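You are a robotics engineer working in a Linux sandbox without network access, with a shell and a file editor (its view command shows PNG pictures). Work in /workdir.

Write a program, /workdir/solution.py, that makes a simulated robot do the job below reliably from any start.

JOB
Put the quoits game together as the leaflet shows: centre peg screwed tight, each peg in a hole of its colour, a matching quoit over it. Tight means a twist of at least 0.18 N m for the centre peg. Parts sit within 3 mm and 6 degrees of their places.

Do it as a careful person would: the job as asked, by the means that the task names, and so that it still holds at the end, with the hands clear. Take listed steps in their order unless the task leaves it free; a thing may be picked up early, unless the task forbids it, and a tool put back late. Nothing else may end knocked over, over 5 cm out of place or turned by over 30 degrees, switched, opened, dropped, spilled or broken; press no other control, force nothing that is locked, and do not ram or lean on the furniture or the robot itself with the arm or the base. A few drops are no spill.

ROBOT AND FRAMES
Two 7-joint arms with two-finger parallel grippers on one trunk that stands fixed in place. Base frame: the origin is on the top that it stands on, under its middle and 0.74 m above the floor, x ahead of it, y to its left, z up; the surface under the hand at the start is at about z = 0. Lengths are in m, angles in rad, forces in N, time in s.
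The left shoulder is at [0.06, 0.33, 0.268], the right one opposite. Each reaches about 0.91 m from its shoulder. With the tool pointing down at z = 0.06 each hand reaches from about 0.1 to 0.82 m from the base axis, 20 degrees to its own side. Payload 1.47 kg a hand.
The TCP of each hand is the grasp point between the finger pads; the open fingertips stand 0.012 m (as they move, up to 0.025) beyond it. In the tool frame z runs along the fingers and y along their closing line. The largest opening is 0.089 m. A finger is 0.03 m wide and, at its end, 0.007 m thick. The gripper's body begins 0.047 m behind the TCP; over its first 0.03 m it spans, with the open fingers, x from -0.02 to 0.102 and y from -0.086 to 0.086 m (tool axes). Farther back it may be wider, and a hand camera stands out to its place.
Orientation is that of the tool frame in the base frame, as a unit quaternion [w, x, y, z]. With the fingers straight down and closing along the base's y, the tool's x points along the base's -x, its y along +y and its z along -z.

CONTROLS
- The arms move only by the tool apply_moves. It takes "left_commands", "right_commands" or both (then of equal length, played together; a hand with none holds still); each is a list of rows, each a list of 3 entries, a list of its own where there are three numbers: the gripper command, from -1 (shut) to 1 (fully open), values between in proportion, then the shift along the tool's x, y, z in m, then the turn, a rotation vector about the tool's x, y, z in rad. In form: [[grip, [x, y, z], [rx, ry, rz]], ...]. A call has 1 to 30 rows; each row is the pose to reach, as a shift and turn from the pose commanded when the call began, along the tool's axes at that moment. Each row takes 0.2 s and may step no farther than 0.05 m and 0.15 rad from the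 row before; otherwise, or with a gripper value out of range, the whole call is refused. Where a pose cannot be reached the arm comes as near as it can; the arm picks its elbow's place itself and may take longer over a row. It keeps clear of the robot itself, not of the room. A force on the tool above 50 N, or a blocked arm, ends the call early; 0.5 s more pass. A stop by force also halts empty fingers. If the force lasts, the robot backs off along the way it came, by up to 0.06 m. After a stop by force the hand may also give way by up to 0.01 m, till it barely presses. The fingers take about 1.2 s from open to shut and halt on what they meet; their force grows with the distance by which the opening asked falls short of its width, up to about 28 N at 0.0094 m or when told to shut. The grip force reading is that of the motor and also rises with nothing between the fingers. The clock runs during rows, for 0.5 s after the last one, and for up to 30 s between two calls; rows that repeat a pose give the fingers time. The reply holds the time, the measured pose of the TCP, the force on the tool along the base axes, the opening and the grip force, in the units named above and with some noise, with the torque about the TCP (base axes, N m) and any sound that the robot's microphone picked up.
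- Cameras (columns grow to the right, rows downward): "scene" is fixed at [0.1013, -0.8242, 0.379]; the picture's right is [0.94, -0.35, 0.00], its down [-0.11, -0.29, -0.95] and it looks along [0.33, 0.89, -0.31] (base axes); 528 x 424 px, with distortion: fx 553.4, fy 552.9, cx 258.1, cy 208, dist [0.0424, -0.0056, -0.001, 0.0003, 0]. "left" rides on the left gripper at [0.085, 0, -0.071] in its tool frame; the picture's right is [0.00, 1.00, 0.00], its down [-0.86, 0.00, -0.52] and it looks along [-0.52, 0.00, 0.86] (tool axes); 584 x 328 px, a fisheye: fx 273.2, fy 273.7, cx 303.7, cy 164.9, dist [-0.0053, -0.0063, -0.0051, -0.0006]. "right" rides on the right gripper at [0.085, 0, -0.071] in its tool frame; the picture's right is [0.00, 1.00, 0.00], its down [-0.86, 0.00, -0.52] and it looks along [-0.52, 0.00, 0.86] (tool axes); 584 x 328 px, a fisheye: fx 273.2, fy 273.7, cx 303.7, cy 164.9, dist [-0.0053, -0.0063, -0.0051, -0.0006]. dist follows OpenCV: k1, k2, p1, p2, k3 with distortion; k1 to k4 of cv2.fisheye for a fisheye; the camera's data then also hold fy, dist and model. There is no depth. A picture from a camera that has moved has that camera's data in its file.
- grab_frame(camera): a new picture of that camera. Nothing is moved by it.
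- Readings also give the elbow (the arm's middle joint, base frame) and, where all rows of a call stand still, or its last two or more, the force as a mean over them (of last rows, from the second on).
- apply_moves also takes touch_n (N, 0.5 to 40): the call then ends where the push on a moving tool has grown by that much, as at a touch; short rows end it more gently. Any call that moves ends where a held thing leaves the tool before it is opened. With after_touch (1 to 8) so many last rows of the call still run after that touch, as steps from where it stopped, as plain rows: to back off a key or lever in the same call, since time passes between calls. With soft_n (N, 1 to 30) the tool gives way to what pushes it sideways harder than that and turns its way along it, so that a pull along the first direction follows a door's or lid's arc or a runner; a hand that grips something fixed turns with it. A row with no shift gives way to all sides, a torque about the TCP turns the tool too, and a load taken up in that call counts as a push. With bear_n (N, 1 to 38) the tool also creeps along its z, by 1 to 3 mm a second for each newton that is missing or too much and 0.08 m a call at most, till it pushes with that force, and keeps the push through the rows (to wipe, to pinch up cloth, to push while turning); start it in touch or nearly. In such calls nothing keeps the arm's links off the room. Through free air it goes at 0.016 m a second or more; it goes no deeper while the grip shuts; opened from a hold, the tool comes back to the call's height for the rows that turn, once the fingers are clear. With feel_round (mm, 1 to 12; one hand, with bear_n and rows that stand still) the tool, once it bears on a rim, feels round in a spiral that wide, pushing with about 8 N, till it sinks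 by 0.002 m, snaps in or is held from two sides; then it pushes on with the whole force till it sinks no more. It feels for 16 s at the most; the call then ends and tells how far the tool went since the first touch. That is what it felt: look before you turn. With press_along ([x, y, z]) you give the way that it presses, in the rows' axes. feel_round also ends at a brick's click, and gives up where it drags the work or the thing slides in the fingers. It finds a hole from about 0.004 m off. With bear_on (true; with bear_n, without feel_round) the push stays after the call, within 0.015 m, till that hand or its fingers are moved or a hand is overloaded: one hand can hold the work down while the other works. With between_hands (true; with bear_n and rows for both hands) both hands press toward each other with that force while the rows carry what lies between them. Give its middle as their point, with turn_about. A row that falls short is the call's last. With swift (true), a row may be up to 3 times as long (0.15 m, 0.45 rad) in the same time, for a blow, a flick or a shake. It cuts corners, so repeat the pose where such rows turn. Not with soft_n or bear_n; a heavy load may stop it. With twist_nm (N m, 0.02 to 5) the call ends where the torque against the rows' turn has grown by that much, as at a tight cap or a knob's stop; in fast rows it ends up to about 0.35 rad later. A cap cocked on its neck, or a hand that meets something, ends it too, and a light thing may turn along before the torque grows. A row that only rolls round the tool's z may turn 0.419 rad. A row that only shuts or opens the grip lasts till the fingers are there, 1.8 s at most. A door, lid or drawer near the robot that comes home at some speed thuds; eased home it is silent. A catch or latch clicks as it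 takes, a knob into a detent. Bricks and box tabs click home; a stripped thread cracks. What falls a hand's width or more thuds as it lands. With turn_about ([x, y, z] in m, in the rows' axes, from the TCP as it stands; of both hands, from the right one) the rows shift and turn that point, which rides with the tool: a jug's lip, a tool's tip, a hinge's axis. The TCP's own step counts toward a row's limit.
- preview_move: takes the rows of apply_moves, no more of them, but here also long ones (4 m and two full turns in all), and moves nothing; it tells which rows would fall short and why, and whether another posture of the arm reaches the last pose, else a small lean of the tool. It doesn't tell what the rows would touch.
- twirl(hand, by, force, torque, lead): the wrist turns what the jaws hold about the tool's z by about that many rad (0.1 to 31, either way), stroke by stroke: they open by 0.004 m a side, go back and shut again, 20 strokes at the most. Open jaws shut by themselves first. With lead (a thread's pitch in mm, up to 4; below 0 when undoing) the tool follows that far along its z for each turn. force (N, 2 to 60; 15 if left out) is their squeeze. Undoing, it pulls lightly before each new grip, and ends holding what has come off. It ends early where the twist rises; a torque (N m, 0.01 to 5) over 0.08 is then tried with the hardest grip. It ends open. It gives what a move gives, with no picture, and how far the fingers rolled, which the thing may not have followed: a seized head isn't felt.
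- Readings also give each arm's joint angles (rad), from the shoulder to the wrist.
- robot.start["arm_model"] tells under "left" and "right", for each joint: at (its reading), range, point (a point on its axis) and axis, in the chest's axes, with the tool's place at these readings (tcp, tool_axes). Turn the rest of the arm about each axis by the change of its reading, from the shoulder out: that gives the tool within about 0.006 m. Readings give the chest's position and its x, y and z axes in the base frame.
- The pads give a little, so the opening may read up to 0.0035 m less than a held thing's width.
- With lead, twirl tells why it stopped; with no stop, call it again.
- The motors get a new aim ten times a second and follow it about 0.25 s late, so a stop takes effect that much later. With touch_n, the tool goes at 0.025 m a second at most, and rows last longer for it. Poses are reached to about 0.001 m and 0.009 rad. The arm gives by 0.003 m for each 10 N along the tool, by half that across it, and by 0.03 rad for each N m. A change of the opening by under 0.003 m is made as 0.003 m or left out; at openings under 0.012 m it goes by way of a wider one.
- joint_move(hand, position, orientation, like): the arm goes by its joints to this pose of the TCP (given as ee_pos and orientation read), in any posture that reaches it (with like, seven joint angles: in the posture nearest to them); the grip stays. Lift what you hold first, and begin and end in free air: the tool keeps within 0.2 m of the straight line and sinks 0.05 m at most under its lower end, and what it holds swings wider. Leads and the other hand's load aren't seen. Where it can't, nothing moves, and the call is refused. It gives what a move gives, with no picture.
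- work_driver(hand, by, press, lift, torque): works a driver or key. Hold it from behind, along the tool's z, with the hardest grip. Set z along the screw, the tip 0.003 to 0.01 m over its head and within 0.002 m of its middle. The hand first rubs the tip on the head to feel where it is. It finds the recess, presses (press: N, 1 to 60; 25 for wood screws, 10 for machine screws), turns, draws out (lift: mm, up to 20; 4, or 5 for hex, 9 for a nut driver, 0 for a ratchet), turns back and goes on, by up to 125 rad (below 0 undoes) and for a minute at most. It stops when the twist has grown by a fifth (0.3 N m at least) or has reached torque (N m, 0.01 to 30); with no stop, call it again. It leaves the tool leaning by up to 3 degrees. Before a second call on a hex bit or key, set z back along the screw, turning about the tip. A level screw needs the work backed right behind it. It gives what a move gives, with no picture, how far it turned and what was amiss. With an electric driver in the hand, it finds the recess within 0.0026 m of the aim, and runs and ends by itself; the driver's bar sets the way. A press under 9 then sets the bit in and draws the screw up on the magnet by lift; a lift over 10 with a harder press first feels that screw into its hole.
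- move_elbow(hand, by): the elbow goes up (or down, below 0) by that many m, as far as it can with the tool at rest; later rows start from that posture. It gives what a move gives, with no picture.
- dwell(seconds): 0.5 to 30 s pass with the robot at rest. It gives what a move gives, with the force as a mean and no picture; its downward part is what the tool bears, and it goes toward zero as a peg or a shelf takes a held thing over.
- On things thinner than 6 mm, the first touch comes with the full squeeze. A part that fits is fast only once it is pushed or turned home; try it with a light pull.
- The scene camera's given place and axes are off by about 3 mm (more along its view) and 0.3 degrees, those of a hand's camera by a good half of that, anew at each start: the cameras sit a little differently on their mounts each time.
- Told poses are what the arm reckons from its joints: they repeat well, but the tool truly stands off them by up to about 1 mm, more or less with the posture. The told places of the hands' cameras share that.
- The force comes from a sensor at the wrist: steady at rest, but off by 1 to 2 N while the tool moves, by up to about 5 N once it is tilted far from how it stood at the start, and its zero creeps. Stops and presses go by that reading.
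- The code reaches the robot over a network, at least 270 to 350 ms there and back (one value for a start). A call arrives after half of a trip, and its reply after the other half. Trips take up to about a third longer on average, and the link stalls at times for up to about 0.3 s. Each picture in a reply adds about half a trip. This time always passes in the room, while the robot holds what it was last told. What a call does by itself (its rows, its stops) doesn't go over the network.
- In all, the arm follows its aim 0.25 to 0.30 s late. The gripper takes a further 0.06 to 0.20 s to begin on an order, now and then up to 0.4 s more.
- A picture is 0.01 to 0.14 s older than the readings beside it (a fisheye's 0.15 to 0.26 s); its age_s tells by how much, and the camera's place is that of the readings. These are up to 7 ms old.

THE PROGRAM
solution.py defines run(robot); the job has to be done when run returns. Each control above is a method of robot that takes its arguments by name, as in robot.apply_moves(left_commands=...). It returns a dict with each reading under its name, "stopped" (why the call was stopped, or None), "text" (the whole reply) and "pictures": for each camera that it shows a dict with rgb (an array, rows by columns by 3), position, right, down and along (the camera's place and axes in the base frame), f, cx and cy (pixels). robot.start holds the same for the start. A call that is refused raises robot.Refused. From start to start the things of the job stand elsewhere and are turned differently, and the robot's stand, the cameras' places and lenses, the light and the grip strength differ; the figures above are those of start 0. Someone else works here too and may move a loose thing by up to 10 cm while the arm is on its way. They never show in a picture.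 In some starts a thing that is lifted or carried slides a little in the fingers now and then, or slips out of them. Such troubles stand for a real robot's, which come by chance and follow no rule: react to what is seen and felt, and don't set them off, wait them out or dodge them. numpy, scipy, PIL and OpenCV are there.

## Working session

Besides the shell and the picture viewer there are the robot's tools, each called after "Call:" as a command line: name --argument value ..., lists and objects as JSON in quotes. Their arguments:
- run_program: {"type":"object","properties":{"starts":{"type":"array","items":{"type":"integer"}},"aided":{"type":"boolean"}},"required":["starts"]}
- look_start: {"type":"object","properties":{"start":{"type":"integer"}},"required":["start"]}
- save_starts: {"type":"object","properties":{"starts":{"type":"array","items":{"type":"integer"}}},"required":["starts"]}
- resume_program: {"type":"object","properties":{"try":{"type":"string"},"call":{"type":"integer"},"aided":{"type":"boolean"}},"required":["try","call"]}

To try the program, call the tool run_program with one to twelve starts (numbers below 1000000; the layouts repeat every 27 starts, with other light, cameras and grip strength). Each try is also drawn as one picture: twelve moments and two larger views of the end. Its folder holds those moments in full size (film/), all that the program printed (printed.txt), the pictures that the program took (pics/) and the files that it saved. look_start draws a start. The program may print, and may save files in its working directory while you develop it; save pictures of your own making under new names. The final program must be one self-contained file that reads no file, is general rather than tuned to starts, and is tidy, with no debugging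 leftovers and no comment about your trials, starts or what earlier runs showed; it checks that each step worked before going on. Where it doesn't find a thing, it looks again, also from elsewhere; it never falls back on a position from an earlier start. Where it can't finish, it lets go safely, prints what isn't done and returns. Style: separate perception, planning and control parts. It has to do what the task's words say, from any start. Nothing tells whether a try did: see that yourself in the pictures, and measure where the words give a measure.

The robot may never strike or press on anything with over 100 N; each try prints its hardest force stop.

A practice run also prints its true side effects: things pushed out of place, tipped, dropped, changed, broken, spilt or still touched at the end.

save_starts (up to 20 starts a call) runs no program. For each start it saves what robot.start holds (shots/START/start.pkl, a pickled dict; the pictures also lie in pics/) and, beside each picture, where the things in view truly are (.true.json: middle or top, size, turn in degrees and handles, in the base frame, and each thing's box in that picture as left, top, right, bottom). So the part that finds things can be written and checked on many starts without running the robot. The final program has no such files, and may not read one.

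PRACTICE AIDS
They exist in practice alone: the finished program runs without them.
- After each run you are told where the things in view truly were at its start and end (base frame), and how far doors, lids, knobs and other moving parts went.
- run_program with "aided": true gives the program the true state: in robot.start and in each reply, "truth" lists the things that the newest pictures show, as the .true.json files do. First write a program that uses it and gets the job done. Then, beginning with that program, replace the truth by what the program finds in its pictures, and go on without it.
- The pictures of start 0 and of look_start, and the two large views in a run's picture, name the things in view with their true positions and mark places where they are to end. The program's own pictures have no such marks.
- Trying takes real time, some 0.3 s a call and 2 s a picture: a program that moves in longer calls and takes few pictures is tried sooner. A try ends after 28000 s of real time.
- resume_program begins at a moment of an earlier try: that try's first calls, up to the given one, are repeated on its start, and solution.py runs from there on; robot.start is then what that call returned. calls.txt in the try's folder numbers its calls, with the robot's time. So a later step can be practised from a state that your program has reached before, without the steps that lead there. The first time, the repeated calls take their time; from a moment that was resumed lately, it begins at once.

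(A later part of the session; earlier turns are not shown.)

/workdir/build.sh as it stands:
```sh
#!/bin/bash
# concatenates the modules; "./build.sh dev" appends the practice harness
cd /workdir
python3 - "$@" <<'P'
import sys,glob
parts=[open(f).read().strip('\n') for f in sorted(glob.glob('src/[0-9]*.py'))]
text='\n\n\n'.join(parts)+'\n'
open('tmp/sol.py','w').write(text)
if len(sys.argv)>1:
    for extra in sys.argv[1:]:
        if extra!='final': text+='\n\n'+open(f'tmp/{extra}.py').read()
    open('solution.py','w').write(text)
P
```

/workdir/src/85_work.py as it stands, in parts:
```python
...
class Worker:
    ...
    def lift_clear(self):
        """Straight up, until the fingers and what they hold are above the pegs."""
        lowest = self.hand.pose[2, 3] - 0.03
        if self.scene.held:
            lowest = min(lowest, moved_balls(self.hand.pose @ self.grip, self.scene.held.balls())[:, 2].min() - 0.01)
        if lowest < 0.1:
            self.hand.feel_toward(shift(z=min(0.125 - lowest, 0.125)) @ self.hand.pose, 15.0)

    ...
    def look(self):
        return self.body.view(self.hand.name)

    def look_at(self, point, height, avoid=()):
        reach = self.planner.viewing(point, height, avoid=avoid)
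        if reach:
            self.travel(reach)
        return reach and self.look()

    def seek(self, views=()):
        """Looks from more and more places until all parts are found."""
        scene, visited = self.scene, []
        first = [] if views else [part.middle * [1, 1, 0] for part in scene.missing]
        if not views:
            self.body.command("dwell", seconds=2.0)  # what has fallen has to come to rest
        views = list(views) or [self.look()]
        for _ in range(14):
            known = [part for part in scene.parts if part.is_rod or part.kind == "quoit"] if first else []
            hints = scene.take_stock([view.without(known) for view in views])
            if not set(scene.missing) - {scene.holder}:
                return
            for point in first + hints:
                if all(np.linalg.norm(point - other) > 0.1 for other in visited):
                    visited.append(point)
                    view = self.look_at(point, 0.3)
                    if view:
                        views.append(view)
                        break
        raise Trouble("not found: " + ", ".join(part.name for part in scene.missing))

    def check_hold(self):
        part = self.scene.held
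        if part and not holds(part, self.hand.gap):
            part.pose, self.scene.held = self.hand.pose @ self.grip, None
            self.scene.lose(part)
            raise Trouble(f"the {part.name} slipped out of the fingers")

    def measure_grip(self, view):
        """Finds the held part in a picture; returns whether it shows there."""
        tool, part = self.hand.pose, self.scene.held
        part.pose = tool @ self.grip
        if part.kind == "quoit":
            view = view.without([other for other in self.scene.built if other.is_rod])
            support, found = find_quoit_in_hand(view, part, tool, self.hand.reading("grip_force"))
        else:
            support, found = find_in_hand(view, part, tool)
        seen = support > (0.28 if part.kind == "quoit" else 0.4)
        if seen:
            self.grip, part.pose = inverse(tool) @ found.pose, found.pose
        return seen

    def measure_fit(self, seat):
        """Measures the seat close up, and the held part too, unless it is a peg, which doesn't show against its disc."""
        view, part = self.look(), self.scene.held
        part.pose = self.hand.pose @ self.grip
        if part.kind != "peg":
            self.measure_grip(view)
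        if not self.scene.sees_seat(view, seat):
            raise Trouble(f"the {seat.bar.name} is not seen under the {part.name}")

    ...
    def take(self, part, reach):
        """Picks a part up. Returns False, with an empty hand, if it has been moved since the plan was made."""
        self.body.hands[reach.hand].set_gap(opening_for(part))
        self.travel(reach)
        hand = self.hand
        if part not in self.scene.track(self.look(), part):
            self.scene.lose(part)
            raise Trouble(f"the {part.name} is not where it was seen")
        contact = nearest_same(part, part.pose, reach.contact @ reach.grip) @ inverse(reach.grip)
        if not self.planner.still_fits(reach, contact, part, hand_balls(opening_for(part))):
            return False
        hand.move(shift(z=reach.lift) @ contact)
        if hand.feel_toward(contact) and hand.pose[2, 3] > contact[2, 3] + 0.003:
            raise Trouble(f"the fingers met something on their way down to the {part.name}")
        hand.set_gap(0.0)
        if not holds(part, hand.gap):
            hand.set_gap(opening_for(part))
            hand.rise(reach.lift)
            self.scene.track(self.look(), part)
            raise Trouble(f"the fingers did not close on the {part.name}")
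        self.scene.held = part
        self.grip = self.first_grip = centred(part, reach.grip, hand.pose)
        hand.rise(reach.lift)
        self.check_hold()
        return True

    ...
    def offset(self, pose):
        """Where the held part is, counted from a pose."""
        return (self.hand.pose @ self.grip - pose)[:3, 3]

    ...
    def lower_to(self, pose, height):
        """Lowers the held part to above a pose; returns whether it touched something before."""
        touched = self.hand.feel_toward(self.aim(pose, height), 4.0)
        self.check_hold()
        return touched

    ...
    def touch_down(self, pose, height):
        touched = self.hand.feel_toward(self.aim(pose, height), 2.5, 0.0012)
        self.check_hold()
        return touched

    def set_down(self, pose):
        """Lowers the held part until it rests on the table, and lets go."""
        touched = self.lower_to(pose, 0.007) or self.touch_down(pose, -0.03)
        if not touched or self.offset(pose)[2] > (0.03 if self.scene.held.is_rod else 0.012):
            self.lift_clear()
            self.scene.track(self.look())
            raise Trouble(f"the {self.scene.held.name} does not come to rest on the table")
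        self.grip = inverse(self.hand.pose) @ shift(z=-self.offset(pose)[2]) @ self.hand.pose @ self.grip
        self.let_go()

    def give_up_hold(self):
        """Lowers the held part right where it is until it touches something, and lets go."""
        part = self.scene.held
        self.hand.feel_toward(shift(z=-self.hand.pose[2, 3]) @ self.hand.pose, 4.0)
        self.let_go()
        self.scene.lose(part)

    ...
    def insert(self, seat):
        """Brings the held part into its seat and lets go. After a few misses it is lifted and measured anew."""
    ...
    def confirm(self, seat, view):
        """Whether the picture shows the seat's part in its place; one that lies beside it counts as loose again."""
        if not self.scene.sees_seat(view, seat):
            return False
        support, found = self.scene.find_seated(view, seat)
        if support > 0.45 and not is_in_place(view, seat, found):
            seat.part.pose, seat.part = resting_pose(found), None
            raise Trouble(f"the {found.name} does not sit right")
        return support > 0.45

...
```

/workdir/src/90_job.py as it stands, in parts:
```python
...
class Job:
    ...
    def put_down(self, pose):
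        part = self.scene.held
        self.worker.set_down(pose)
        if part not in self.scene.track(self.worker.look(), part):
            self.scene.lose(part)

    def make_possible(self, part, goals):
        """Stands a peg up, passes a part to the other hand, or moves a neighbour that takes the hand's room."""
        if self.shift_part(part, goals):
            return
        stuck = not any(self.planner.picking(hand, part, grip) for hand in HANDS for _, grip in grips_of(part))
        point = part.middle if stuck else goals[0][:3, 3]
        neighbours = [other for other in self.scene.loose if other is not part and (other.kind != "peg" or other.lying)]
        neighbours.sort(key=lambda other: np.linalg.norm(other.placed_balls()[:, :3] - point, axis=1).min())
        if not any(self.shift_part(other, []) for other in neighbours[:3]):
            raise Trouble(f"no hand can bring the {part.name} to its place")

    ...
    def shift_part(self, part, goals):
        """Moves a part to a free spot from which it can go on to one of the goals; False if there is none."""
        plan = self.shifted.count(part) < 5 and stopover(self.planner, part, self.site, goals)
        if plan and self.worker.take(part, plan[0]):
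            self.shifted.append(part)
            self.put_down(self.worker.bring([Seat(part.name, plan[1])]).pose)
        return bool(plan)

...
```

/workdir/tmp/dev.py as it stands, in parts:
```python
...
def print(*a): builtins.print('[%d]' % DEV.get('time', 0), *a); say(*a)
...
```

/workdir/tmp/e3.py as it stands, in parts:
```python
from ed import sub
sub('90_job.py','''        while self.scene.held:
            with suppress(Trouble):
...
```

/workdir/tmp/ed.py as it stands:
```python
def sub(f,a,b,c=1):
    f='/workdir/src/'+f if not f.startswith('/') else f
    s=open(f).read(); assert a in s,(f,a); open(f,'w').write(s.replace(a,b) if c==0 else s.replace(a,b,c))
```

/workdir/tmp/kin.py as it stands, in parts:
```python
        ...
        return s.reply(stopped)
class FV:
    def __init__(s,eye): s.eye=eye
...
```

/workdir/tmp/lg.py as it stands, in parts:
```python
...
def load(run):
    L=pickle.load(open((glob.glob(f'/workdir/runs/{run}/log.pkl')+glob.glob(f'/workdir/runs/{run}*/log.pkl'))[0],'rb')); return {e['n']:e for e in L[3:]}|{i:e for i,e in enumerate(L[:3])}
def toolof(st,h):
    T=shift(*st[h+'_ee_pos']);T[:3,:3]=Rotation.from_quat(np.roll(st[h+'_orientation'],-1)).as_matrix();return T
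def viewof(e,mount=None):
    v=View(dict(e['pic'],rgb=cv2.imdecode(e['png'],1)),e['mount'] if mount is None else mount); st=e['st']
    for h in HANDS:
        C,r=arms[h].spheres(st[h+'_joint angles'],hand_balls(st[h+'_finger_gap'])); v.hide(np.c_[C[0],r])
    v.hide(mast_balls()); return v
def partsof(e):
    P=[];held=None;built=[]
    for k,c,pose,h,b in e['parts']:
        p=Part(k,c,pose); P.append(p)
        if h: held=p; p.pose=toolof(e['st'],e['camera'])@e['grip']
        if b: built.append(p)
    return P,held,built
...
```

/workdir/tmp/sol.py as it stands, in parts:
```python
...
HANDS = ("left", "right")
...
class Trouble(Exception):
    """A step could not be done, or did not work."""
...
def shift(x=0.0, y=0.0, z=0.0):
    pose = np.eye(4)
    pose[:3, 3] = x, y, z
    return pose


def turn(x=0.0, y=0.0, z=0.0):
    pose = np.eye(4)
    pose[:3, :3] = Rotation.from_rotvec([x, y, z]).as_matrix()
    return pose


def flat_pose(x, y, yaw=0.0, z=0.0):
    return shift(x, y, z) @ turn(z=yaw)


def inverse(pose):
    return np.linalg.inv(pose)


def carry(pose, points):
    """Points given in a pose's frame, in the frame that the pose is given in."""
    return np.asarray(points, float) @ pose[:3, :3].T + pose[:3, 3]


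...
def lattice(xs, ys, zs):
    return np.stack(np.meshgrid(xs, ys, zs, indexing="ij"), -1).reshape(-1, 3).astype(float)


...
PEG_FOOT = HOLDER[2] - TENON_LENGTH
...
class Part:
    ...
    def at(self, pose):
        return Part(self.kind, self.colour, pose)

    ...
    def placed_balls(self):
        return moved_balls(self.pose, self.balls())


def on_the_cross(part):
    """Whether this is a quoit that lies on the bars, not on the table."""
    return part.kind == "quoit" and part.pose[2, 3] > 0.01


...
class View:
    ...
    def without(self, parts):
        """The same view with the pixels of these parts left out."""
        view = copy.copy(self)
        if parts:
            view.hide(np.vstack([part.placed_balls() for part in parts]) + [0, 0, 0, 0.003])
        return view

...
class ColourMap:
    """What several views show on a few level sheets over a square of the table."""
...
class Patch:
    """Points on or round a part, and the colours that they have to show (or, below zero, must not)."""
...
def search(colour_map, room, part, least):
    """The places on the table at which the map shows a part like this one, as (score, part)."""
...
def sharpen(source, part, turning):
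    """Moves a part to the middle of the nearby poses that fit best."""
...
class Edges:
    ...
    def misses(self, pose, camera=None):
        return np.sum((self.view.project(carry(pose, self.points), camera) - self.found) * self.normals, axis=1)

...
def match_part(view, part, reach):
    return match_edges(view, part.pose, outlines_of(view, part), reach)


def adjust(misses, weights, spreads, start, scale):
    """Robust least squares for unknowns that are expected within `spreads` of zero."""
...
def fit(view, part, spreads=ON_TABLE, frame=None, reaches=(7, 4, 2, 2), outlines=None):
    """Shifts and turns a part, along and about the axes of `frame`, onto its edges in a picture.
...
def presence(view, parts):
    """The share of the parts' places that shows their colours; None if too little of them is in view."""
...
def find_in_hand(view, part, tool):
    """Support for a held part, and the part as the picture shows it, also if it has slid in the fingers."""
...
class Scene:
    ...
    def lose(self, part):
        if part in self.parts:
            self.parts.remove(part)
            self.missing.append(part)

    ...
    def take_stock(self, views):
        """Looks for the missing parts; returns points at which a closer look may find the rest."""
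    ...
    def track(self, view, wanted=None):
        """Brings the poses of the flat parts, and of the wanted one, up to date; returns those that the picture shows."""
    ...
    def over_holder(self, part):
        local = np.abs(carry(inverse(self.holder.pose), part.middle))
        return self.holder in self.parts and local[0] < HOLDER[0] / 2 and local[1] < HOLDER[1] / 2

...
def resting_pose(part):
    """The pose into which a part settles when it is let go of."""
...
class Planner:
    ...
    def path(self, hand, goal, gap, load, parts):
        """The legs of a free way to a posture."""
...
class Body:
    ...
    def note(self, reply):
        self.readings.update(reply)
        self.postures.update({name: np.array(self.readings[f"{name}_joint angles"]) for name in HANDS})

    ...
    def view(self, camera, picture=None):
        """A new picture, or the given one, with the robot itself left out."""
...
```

```bash
cd /workdir/tmp; cat > e1.py <<'E'
from ed import sub
sub('20_parts','''HOLDER = (0.200, 0.050, 0.022)
''','''HOLDER, HOLDER_HOLES = (0.200, 0.050, 0.022), (-0.075, -0.025, 0.025, 0.075)
''')
sub('20_parts','''    part: Part = None

''','''    part: Part = None
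    refits: int = 0

''')
sub('40_search','''        return [Patch(top, {"brown": 1.0, "red": 0.6, "blue": 0.6}), Patch(top, {"brown": 2.0}),
''','''        return [Patch(top, {"brown": 1.0, "red": 0.6, "blue": 0.6}), Patch(top, {"brown": 2.0}),
                Patch(lattice(HOLDER_HOLES, [0], ColourMap.HEIGHTS[3:6]), {"red": 1.3, "blue": 1.3}, 0.3, 0.3),
''')
sub('50_edges','''def calibrate(views, parts, mount):''','''def depth_misfit(view, part):
    """How far along its view a camera has to move for a flat part to have its true size; None if it hardly shows."""
    def camera(v):
        return view.pose @ shift(z=v[0])

    def pose(v):
        return part.pose @ flat_pose(*v[1:])

    values, trial = np.zeros(4), copy.copy(view)
    for reach in (5, 3, 2):
        edges = match_part(trial, part.at(pose(values)), reach)
        if edges.weights.sum() < 25:
            return None
        values = adjust(lambda v: edges.misses(pose(v), camera(v)), edges.weights, (0.004, 0.01, 0.01, 0.05), values, 0.4 * reach)
        trial.pose = camera(values)
    return values[0] if edges.support(pose(values)) > 0.5 else None


def calibrate(views, parts, mount):''')
sub('55_scene','''        tolerance = 0.0023 + 0.003 * max(''','''        tolerance = 0.0023 + 0.0003 * seat.refits + 0.003 * max(''')
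sub('55_scene','''    support, found = fit(view, part, spreads, tool)
    if support < 0.6:
        pitches = np.array([0.08, 0.17, 0.3] + [0.42, 0.55, 0.7] * (part.kind == "bar"))
        fits = [fit(view, part.at(tool @ shift(x, 0, z) @ turn(y=pitch) @ inverse(tool) @ part.pose), spreads, tool)
                for x, z, pitch in lattice([0, -0.008, 0.008], [0, 0.008], np.r_[0, pitches, -pitches])]
        support, found = max([(support, found)] + [item for item in fits if item[0] > support + 0.15], key=lambda item: item[0])
''','''    pitches = np.array([0.08, 0.17, 0.3] + [0.42, 0.55, 0.7] * (part.kind == "bar"))
    swung = [tool @ shift(x, 0, z) @ turn(y=pitch) @ inverse(tool) @ part.pose
             for x, z, pitch in lattice([0, -0.008, 0.008], [0, 0.008], np.r_[0, pitches, -pitches])]
    elsewhere = [part.pose @ shift(x) for x in np.linspace(-0.1, 0.1, 21) if part.kind == "bar"]
    support, found = fit(view, part, spreads, tool)
    for poses in (swung, elsewhere):
        fits = [fit(view, part.at(pose), spreads, tool) for pose in poses if support < 0.6]
        support, found = max([(support, found)] + [item for item in fits if item[0] > support + 0.15], key=lambda item: item[0])
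''')
sub('55_scene','if abs(risen) < 0.004:','if abs(risen) < 0.007:')
sub('55_scene','''        self.missing.append(self.holder)
''','''        self.missing.insert(0, self.holder)
''')
sub('55_scene','''        found = sorted((item for way in ways for item in search(colour_map, self.room, way, least)), key=lambda item: -item[0])
''','''        found = [item for way in ways for item in search(colour_map, self.room, way, least)]
        if part.kind == "peg" and self.holder in self.parts:
            in_holes = [sharpen(colour_map, part.at(self.holder.pose @ shift(x, 0, PEG_FOOT)), False) for x in HOLDER_HOLES]
            found = [item for item in found if item[1].lying or not self.over_holder(item[1], 0.02)]
            found += [(np.sqrt(score), peg) for score, peg in in_holes if score > least / 2]
        found.sort(key=lambda item: -item[0])
''')
sub('55_scene','''    def over_holder(self, part):
        local = np.abs(carry(inverse(self.holder.pose), part.middle))
''','''    def over_holder(self, part, margin=0.0):
        local = np.abs(carry(inverse(self.holder.pose), part.middle)) - margin
''')
sub('80_body','''        self.note(robot.start)

''','''        self.depths = {camera: [] for camera in HANDS}
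        self.note(robot.start)

''')
sub('80_body','''    def look_round(self):''','''    def refine_mount(self, camera, view, parts):
        """Corrects a camera's place along its view, and that of this view, by the sizes of all close parts so far."""
        mount, depths = self.mounts[camera], self.depths[camera]
        misfits = [depth_misfit(view, part) for part in parts if np.linalg.norm(part.middle - view.eye) < 0.3]
        depths += [mount[2, 3]] * (not depths) + [mount[2, 3] + misfit for misfit in misfits if misfit is not None]
        self.mounts[camera] = mount @ shift(z=np.median(depths) - mount[2, 3])
        view.pose = view.given @ self.mounts[camera]

    def look_round(self):''')
E
cat ed.py; grep -n "def look(self)" -A3 ../src/85_work.py
```

```text
def sub(f,a,b,c=1):
    f='/workdir/src/'+f if not f.startswith('/') else f
    s=open(f).read(); assert a in s,(f,a); open(f,'w').write(s.replace(a,b) if c==0 else s.replace(a,b,c))
72:    def look(self):
73-        return self.body.view(self.hand.name)
74-
75-    def look_at(self, point, height, avoid=()):
```

```bash
cd /workdir/tmp; python3 - <<'E'
import re
s=open('e1.py').read()
s=re.sub(r"sub\('(\d\d_\w+)'",r"sub('\1.py'",s)
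s=s.replace('''        """Corrects a camera's place along its view, and that of this view, by the sizes of all close parts so far."""''','''        """Corrects a camera's place along its view by the sizes of all close parts that it has shown so far."""''').replace('''        view.pose = view.given @ self.mounts[camera]

    def look_round''','''
    def look_round''')
open('e1.py','w').write(s)
E
python3 e1.py; cat > e2.py <<'E'
from ed import sub
W='85_work.py'; J='90_job.py'
sub(W,'''        return self.body.view(self.hand.name)

''','''        """A view from the working hand; each one also tells a little more about its camera's place."""
        scene, camera = self.scene, self.hand.name
        if scene.held:
            scene.held.pose = self.hand.pose @ self.grip
        view = self.body.view(camera)
        cover = [part for part in scene.parts if part is scene.held or part in scene.built and part.kind != "bar"]
        flat = [part for part in scene.parts if part.kind in ("bar", "quoit") and part not in cover and not on_the_cross(part)]
        self.body.refine_mount(camera, view.without(cover), flat)
        view.pose = view.given @ self.body.mounts[camera]
        return view

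''')
sub(W,'''        tool, part = self.hand.pose, self.scene.held
        part.pose = tool @ self.grip
''','''        tool, part = self.hand.pose, self.scene.held
''')
sub(W,'''        part.pose = self.hand.pose @ self.grip
        if part.kind != "peg":''','''        if part.kind != "peg":''')
sub(W,'''            hints = scene.take_stock([view.without(known) for view in views])
''','''            hints = scene.take_stock([view.without(known) for view in views]) if visited or not first else []
''')
sub(W,'''    def check_hold(self):''','''    def sight(self, part, view):
        """Brings a part's pose up to date. If it isn't seen it counts as lost, unless a peg keeps it from straying."""
        if part not in self.scene.track(view, part) and not on_the_cross(part):
            self.scene.lose(part)
            raise Trouble(f"the {part.name} is not where it was seen")

    def check_hold(self):''')
sub(W,'''        if part not in self.scene.track(self.look(), part):
            self.scene.lose(part)
            raise Trouble(f"the {part.name} is not where it was seen")
        contact =''','''        self.sight(part, self.look())
        contact =''')
sub(W,'''            self.scene.track(self.look(), part)
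            raise Trouble(f"the fingers did not close''','''            if part not in self.scene.track(self.look(), part):
                self.scene.lose(part)
            raise Trouble(f"the fingers did not close''')
sub(W,'''        touched = self.lower_to(pose, 0.007) or self.touch_down(pose, -0.03)
        if not touched or self.offset(pose)[2] > (0.03 if self.scene.held.is_rod else 0.012):
            self.lift_clear()
            self.scene.track(self.look())
            raise Trouble(f"the {self.scene.held.name} does not come to rest on the table")
''','''        part = self.scene.held
        if not (self.lower_to(pose, 0.007) or self.touch_down(pose, -0.03)):
            self.give_up_hold()
            raise Trouble(f"the {part.name} was not held as it seemed")
        if self.offset(pose)[2] > (0.03 if part.is_rod else 0.012):
            self.lift_clear()
            self.scene.track(self.look())
            raise Trouble(f"the {part.name} does not come to rest on the table")
''')
sub(W,'''            seat.part.pose, seat.part = resting_pose(found), None
''','''            seat.part.pose, seat.part, seat.refits = resting_pose(found), None, seat.refits + 1
''')
sub(J,'''        if part not in self.scene.track(self.worker.look(), part):
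            self.scene.lose(part)
''','''        view = self.worker.look()
        stands = part.is_rod and not part.lying and (presence(view, [part]) or 0.0) > 0.8
        if not stands and part not in self.scene.track(view, part):
            self.scene.lose(part)
''')
sub(J,'''            return
        stuck = not any''','''            return
        before = part.middle
        view = self.worker.look_at(before * [1, 1, 0], 0.3)
        if view:
            self.worker.sight(part, view)
        if np.linalg.norm(part.middle - before) > 0.008:
            return
        stuck = not any''')
sub(J,'''        neighbours = [other for other in self.scene.loose if other is not part and (other.kind != "peg" or other.lying)]
        neighbours.sort(key=lambda other: np.linalg.norm(other.placed_balls()[:, :3] - point, axis=1).min())
        if not any(self.shift_part(other, []) for other in neighbours[:3]):
''','''        gaps = {other: np.linalg.norm(other.placed_balls()[:, :2] - point[:2], axis=1).min() for other in self.scene.loose
                if other is not part and (other.kind != "peg" or other.lying)}
        if not any(self.shift_part(other, []) for other in sorted(gaps, key=gaps.get) if gaps[other] < 0.15):
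''')
E
python3 e2.py; cd ..; ./build.sh; cd tmp; time python3 sv.py | cut -c1-150
```

```text
014_start16 missing [] ['h 9000'] holder [(0.75, '?'), (0.49, '?')]
014_start2 missing [] [] holder [(0.82, '[-4.7,-0.8,0.0]y3.2'), (0.58, '[37.5,30.0,0.0]y3.2')]
014_start21 missing [] [] holder [(0.91, '[0.5,-1.2,0.0]y-0.2'), (0.58, '[9.6,53.5,-0.0]y-0.0')]
014_start9 missing [] [] holder [(0.8, '[-4.2,-2.5,0.0]y1.2'), (0.52, '[30.1,40.3,0.0]y1.2')]
016_start27 missing [] ['rq 8', 'bq 9', 'bq 10'] holder [(0.82, '[3.7,0.9,0.0]y-2.5'), (0.53, '[-7.3,55.2,0.0]y-2.5')]
016_start28 missing [] ['rp 13', 'rp 7', 'rq 7'] holder [(0.72, '[-1.2,5.5,0.0]y0.5'), (0.6, '[12.1,-50.7,0.0]y0.6')]
016_start30 missing [] ['rq 6', 'bq 7'] holder [(0.9, '[1.9,-4.4,-0.0]y-0.1'), (0.56, '[-15.8,49.7,-0.0]y0.1')]
016_start31 missing [] ['rq 6'] holder [(0.85, '[1.5,1.2,0.0]y3.7'), (0.56, '[7.1,-53.1,-0.0]y3.7')]
016_start32 missing [] ['rq 6'] holder [(0.84, '[0.7,1.9,-0.0]y1.1'), (0.53, '[26.1,51.8,-0.0]y1.4')]
016_start35 missing ['ub'] [] holder [(0.85, '[1.3,2.2,-0.0]y4.1'), (0.53, '[-110.8,17.1,0.0]y75.4')]
016_start37 missing ['rq'] [] holder [(0.83, '[-4.1,-3.7,-0.0]y2.7'), (0.53, '[31.2,38.6,0.0]y2.9')]
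016_start38 missing [] ['rq 7', 'bq 7', 'bq 8'] holder [(0.75, '[2.3,-0.3,0.0]y-2.5'), (0.47, '[-51.8,3.3,0.0]y6.1')]
016_start40 missing [] [] holder [(0.7, '[-1.9,3.3,-0.0]y4.9'), (0.5, '[10.0,55.3,0.0]y5.0')]
016_start41 missing [] ['h 9000'] holder [(0.76, '?'), (0.51, '?')]
016_start42 missing [] [] holder [(0.77, '[-2.1,3.7,0.0]y-0.8'), (0.58, '[-23.0,58.3,0.0]y-1.1')]
016_start43 missing [] ['h 9000', 'rp 6', 'bp 9', 'bp 7'] holder [(0.74, '?'), (0.48, '?')]
018_start29 missing [] ['bq 6'] holder [(0.85, '[-0.6,-0.0,0.0]y2.9'), (0.55, '[42.5,31.8,0.0]y3.0')]
018_start33 missing [] [] holder [(0.92, '[2.1,-2.9,-0.0]y0.7'), (0.6, '[2.6,51.1,-0.0]y0.9')]
018_start34 missing [] [] holder [(0.82, '[3.5,3.5,-0.0]y0.1'), (0.59, '[13.8,-53.0,0.0]y-0.3')]
018_start36 missing [] [] holder [(0.86, '[-3.6,-3.0,0.0]y1.0'), (0.55, '[33.0,38.4,-0.0]y0.9')]
018_start39 missing [] ['rq 7', 'bq 6'] holder [(0.84, '[-3.4,-1.0,-0.0]y4.1'), (0.56, '[41.7,30.2,-0.0]y4.3')]
018_start44 missing [] [] holder [(0.84, '[-3.8,-0.7,0.0]y-0.1'), (0.56, '[35.9,39.3,0.0]y-0.3')]
018_start45 missing [] [] holder [(0.81, '[-3.5,-1.0,-0.0]y-3.3'), (0.49, '[49.4,17.9,0.0]y-3.5')]
018_start46 missing [] [] holder [(0.87, '[2.7,-0.5,-0.0]y-0.9'), (0.54, '[-27.1,-45.4,0.0]y-1.4')]
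018_start47 missing [] [] holder [(0.74, '[-3.1,1.9,-0.0]y-0.8'), (0.52, '[-34.7,-40.5,0.0]y-0.7')]
018_start48 missing [] [] holder [(0.88, '[-0.4,-1.6,0.0]y-0.1'), (0.56, '[7.5,54.2,0.0]y0.3')]
018_start49 missing [] [] holder [(0.8, '[-2.4,0.0,0.0]y3.7'), (0.44, '[17.0,51.9,-0.0]y-5.7')]
018_start50 missing [] [] holder [(0.79, '[1.2,-4.9,-0.0]y-0.1'), (0.53, '[9.3,49.5,-0.0]y-0.0')]
real	3m2.821s
user	3m8.032s
sys	0m3.758s
```

```bash
cd /workdir/tmp; cat > b1.py <<'E'
from c6 import *
import glob,os
for d in sorted(glob.glob('/workdir/runs/018_start*'))[:9]:
    run=os.path.basename(d); L=load(run); done=set()
    for n,e in L.items():
        P,held,built=partsof(e)
        if not held or held.kind!='bar' or held.name in done: continue
        done.add(held.name); v=viewof(e); tool=toolof(e['st'],e['camera']); out=[]
        s0,f0=find_in_hand(v,held,tool)
        for dx in (-.08,-.055,.055,.08):
            s,f=find_in_hand(v,held.at(held.pose@shift(dx)),tool); out.append('%.2f:%4.0f'%(s,1e3*np.linalg.norm(f.middle-f0.middle)))
        print(run,n,held.name,'%.2f'%s0,out,flush=True)
E
time python3 b1.py; cd ..; (python3 tmp/kin.py 0 5 13 20 2>&1 | tail -8)
```

```text
018_start29 10 lower bar 0.91 ['0.91:   0', '0.91:   0', '0.91:   0', '0.91:   0']
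018_start29 13 upper bar 0.83 ['0.83:   1', '0.62:   4', '0.62:   3', '0.83:   1']
018_start33 10 lower bar 0.92 ['0.94:   1', '0.91:   1', '0.91:   2', '0.94:   3']
018_start33 37 upper bar 0.86 ['0.86:   1', '0.86:   1', '0.86:   1', '0.86:   1']
018_start34 10 lower bar 0.83 ['0.90:   5', '0.84:   1', '0.84:   1', '0.90:   5']
018_start34 13 upper bar 0.90 ['0.90:   0', '0.90:   0', '0.90:   0', '0.90:   0']
018_start36 10 lower bar 0.88 ['0.88:   0', '0.68:  42', '0.88:   0', '0.88:   0']
018_start36 13 upper bar 0.88 ['0.53:   6', '0.91:   7', '0.91:   7', '0.53:  11']
018_start39 13 lower bar 0.96 ['0.96:   0', '0.96:   0', '0.96:   0', '0.96:   0']
018_start39 16 upper bar 0.81 ['0.81:   1', '0.81:   1', '0.81:   1', '0.81:   1']
018_start44 10 lower bar 0.91 ['0.93:   0', '0.93:   0', '0.93:   0', '0.93:   0']
018_start44 13 upper bar 0.87 ['0.87:   1', '0.87:   1', '0.87:   1', '0.87:   1']
018_start45 10 lower bar 0.93 ['0.93:   1', '0.93:   1', '0.93:   1', '0.93:   1']
018_start45 13 upper bar 0.92 ['0.94:   0', '0.70:   1', '0.70:   1', '0.94:   0']
018_start46 10 lower bar 0.88 ['0.92:   1', '0.90:   0', '0.90:   0', '0.92:   1']
018_start46 13 upper bar 0.91 ['0.91:   0', '0.90:   0', '0.90:   0', '0.91:   0']
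018_start47 10 lower bar 0.91 ['0.93:   0', '0.60:  38', '0.91:   0', '0.93:   0']
018_start47 13 upper bar 0.90 ['0.90:   1', '0.59:   1', '0.59:   1', '0.90:   1']
    self.sight(part, self.look())
                     ~~~~~~~~~^^
  File "/workdir/tmp/sol.py", line 2091, in look
    self.body.refine_mount(camera, view.without(cover), flat)
                                   ^^^^^^^^^^^^
AttributeError: 'FV' object has no attribute 'without'

{('Space', True): [8, 0.07937152900000122]}
real	3m0.370s
user	2m59.253s
sys	0m0.203s
```

```bash
cd /workdir; grep -n "FV\|measure_grip\|presence" tmp/kin.py | head; python3 - <<'E'
s=open('/workdir/tmp/kin.py').read()
i=s.index('class FV'); print(s[i:i+400])
E
```

```text
62:class FV:
74:    Body.view=lambda s,c,p=None:FV(carry(s.hands[c].pose,EYE))
77:    Worker.measure_grip=mg; Worker.tighten=lambda s:.28
class FV:
    def __init__(s,eye): s.eye=eye
V='-v' in sys.argv
def dry(k,jitter=None):
    st,room,parts=setup(k); R=Fake(st)
    def survey(body):
        sc=Scene(room); body.look_round()
        for p in parts:
            q=[q for q in sc.missing if (q.kind,q.colour)==(p.kind,p.colour)]
            if q: q[0].pose=p.pose; sc.missing.remove(q[0]); sc.parts.append(q[0])
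        return sc,[]
   
```

```bash
cd /workdir; sed -i 's/    Worker.measure_grip=mg; /    Worker.measure_grip=mg; Body.refine_mount=lambda *a:None; FV.without=lambda s,p:s; FV.given=np.eye(4); import sol; sol.presence=lambda v,p:1.0; /' tmp/kin.py; python3 tmp/kin.py 0 13 2>&1 | tail -4 | cut -c1-250; ./build.sh dev
```

```text
    ^^^
UnboundLocalError: cannot access local variable 'sol' where it is not associated with a value

{}
```

```bash
cd /workdir; sed -i 's/ import sol; sol.presence/ sol.presence/' tmp/kin.py; python3 tmp/kin.py 0 13 2>&1 | tail -4 | cut -c1-250
```

```text
0 cpu 37 legs 76 travel 66 parks [78, 78] site [ 0.52 -0.4 ] lb:r0* ub:r0 cp:r35* cp:r0 bp:r0 rp:r0 rp:r18 bp:r18 rq:r50 bq:r50 rq:r50 bq:r50 ok
13 cpu 38 legs 64 travel 66 parks [61, 61] site [0.45 0.65] lb:l22* ub:l22 cp:l35* cp:l45* cp:l0 bp:l0 rp:l0 rp:l0 bp:l0 rq:l50 bq:l50 rq:l50 bq:l50 ok
{('Space', True): [46, 1.6332924929999955], ('CarryingSpace', True): [25, 3.002002435000014]}
```

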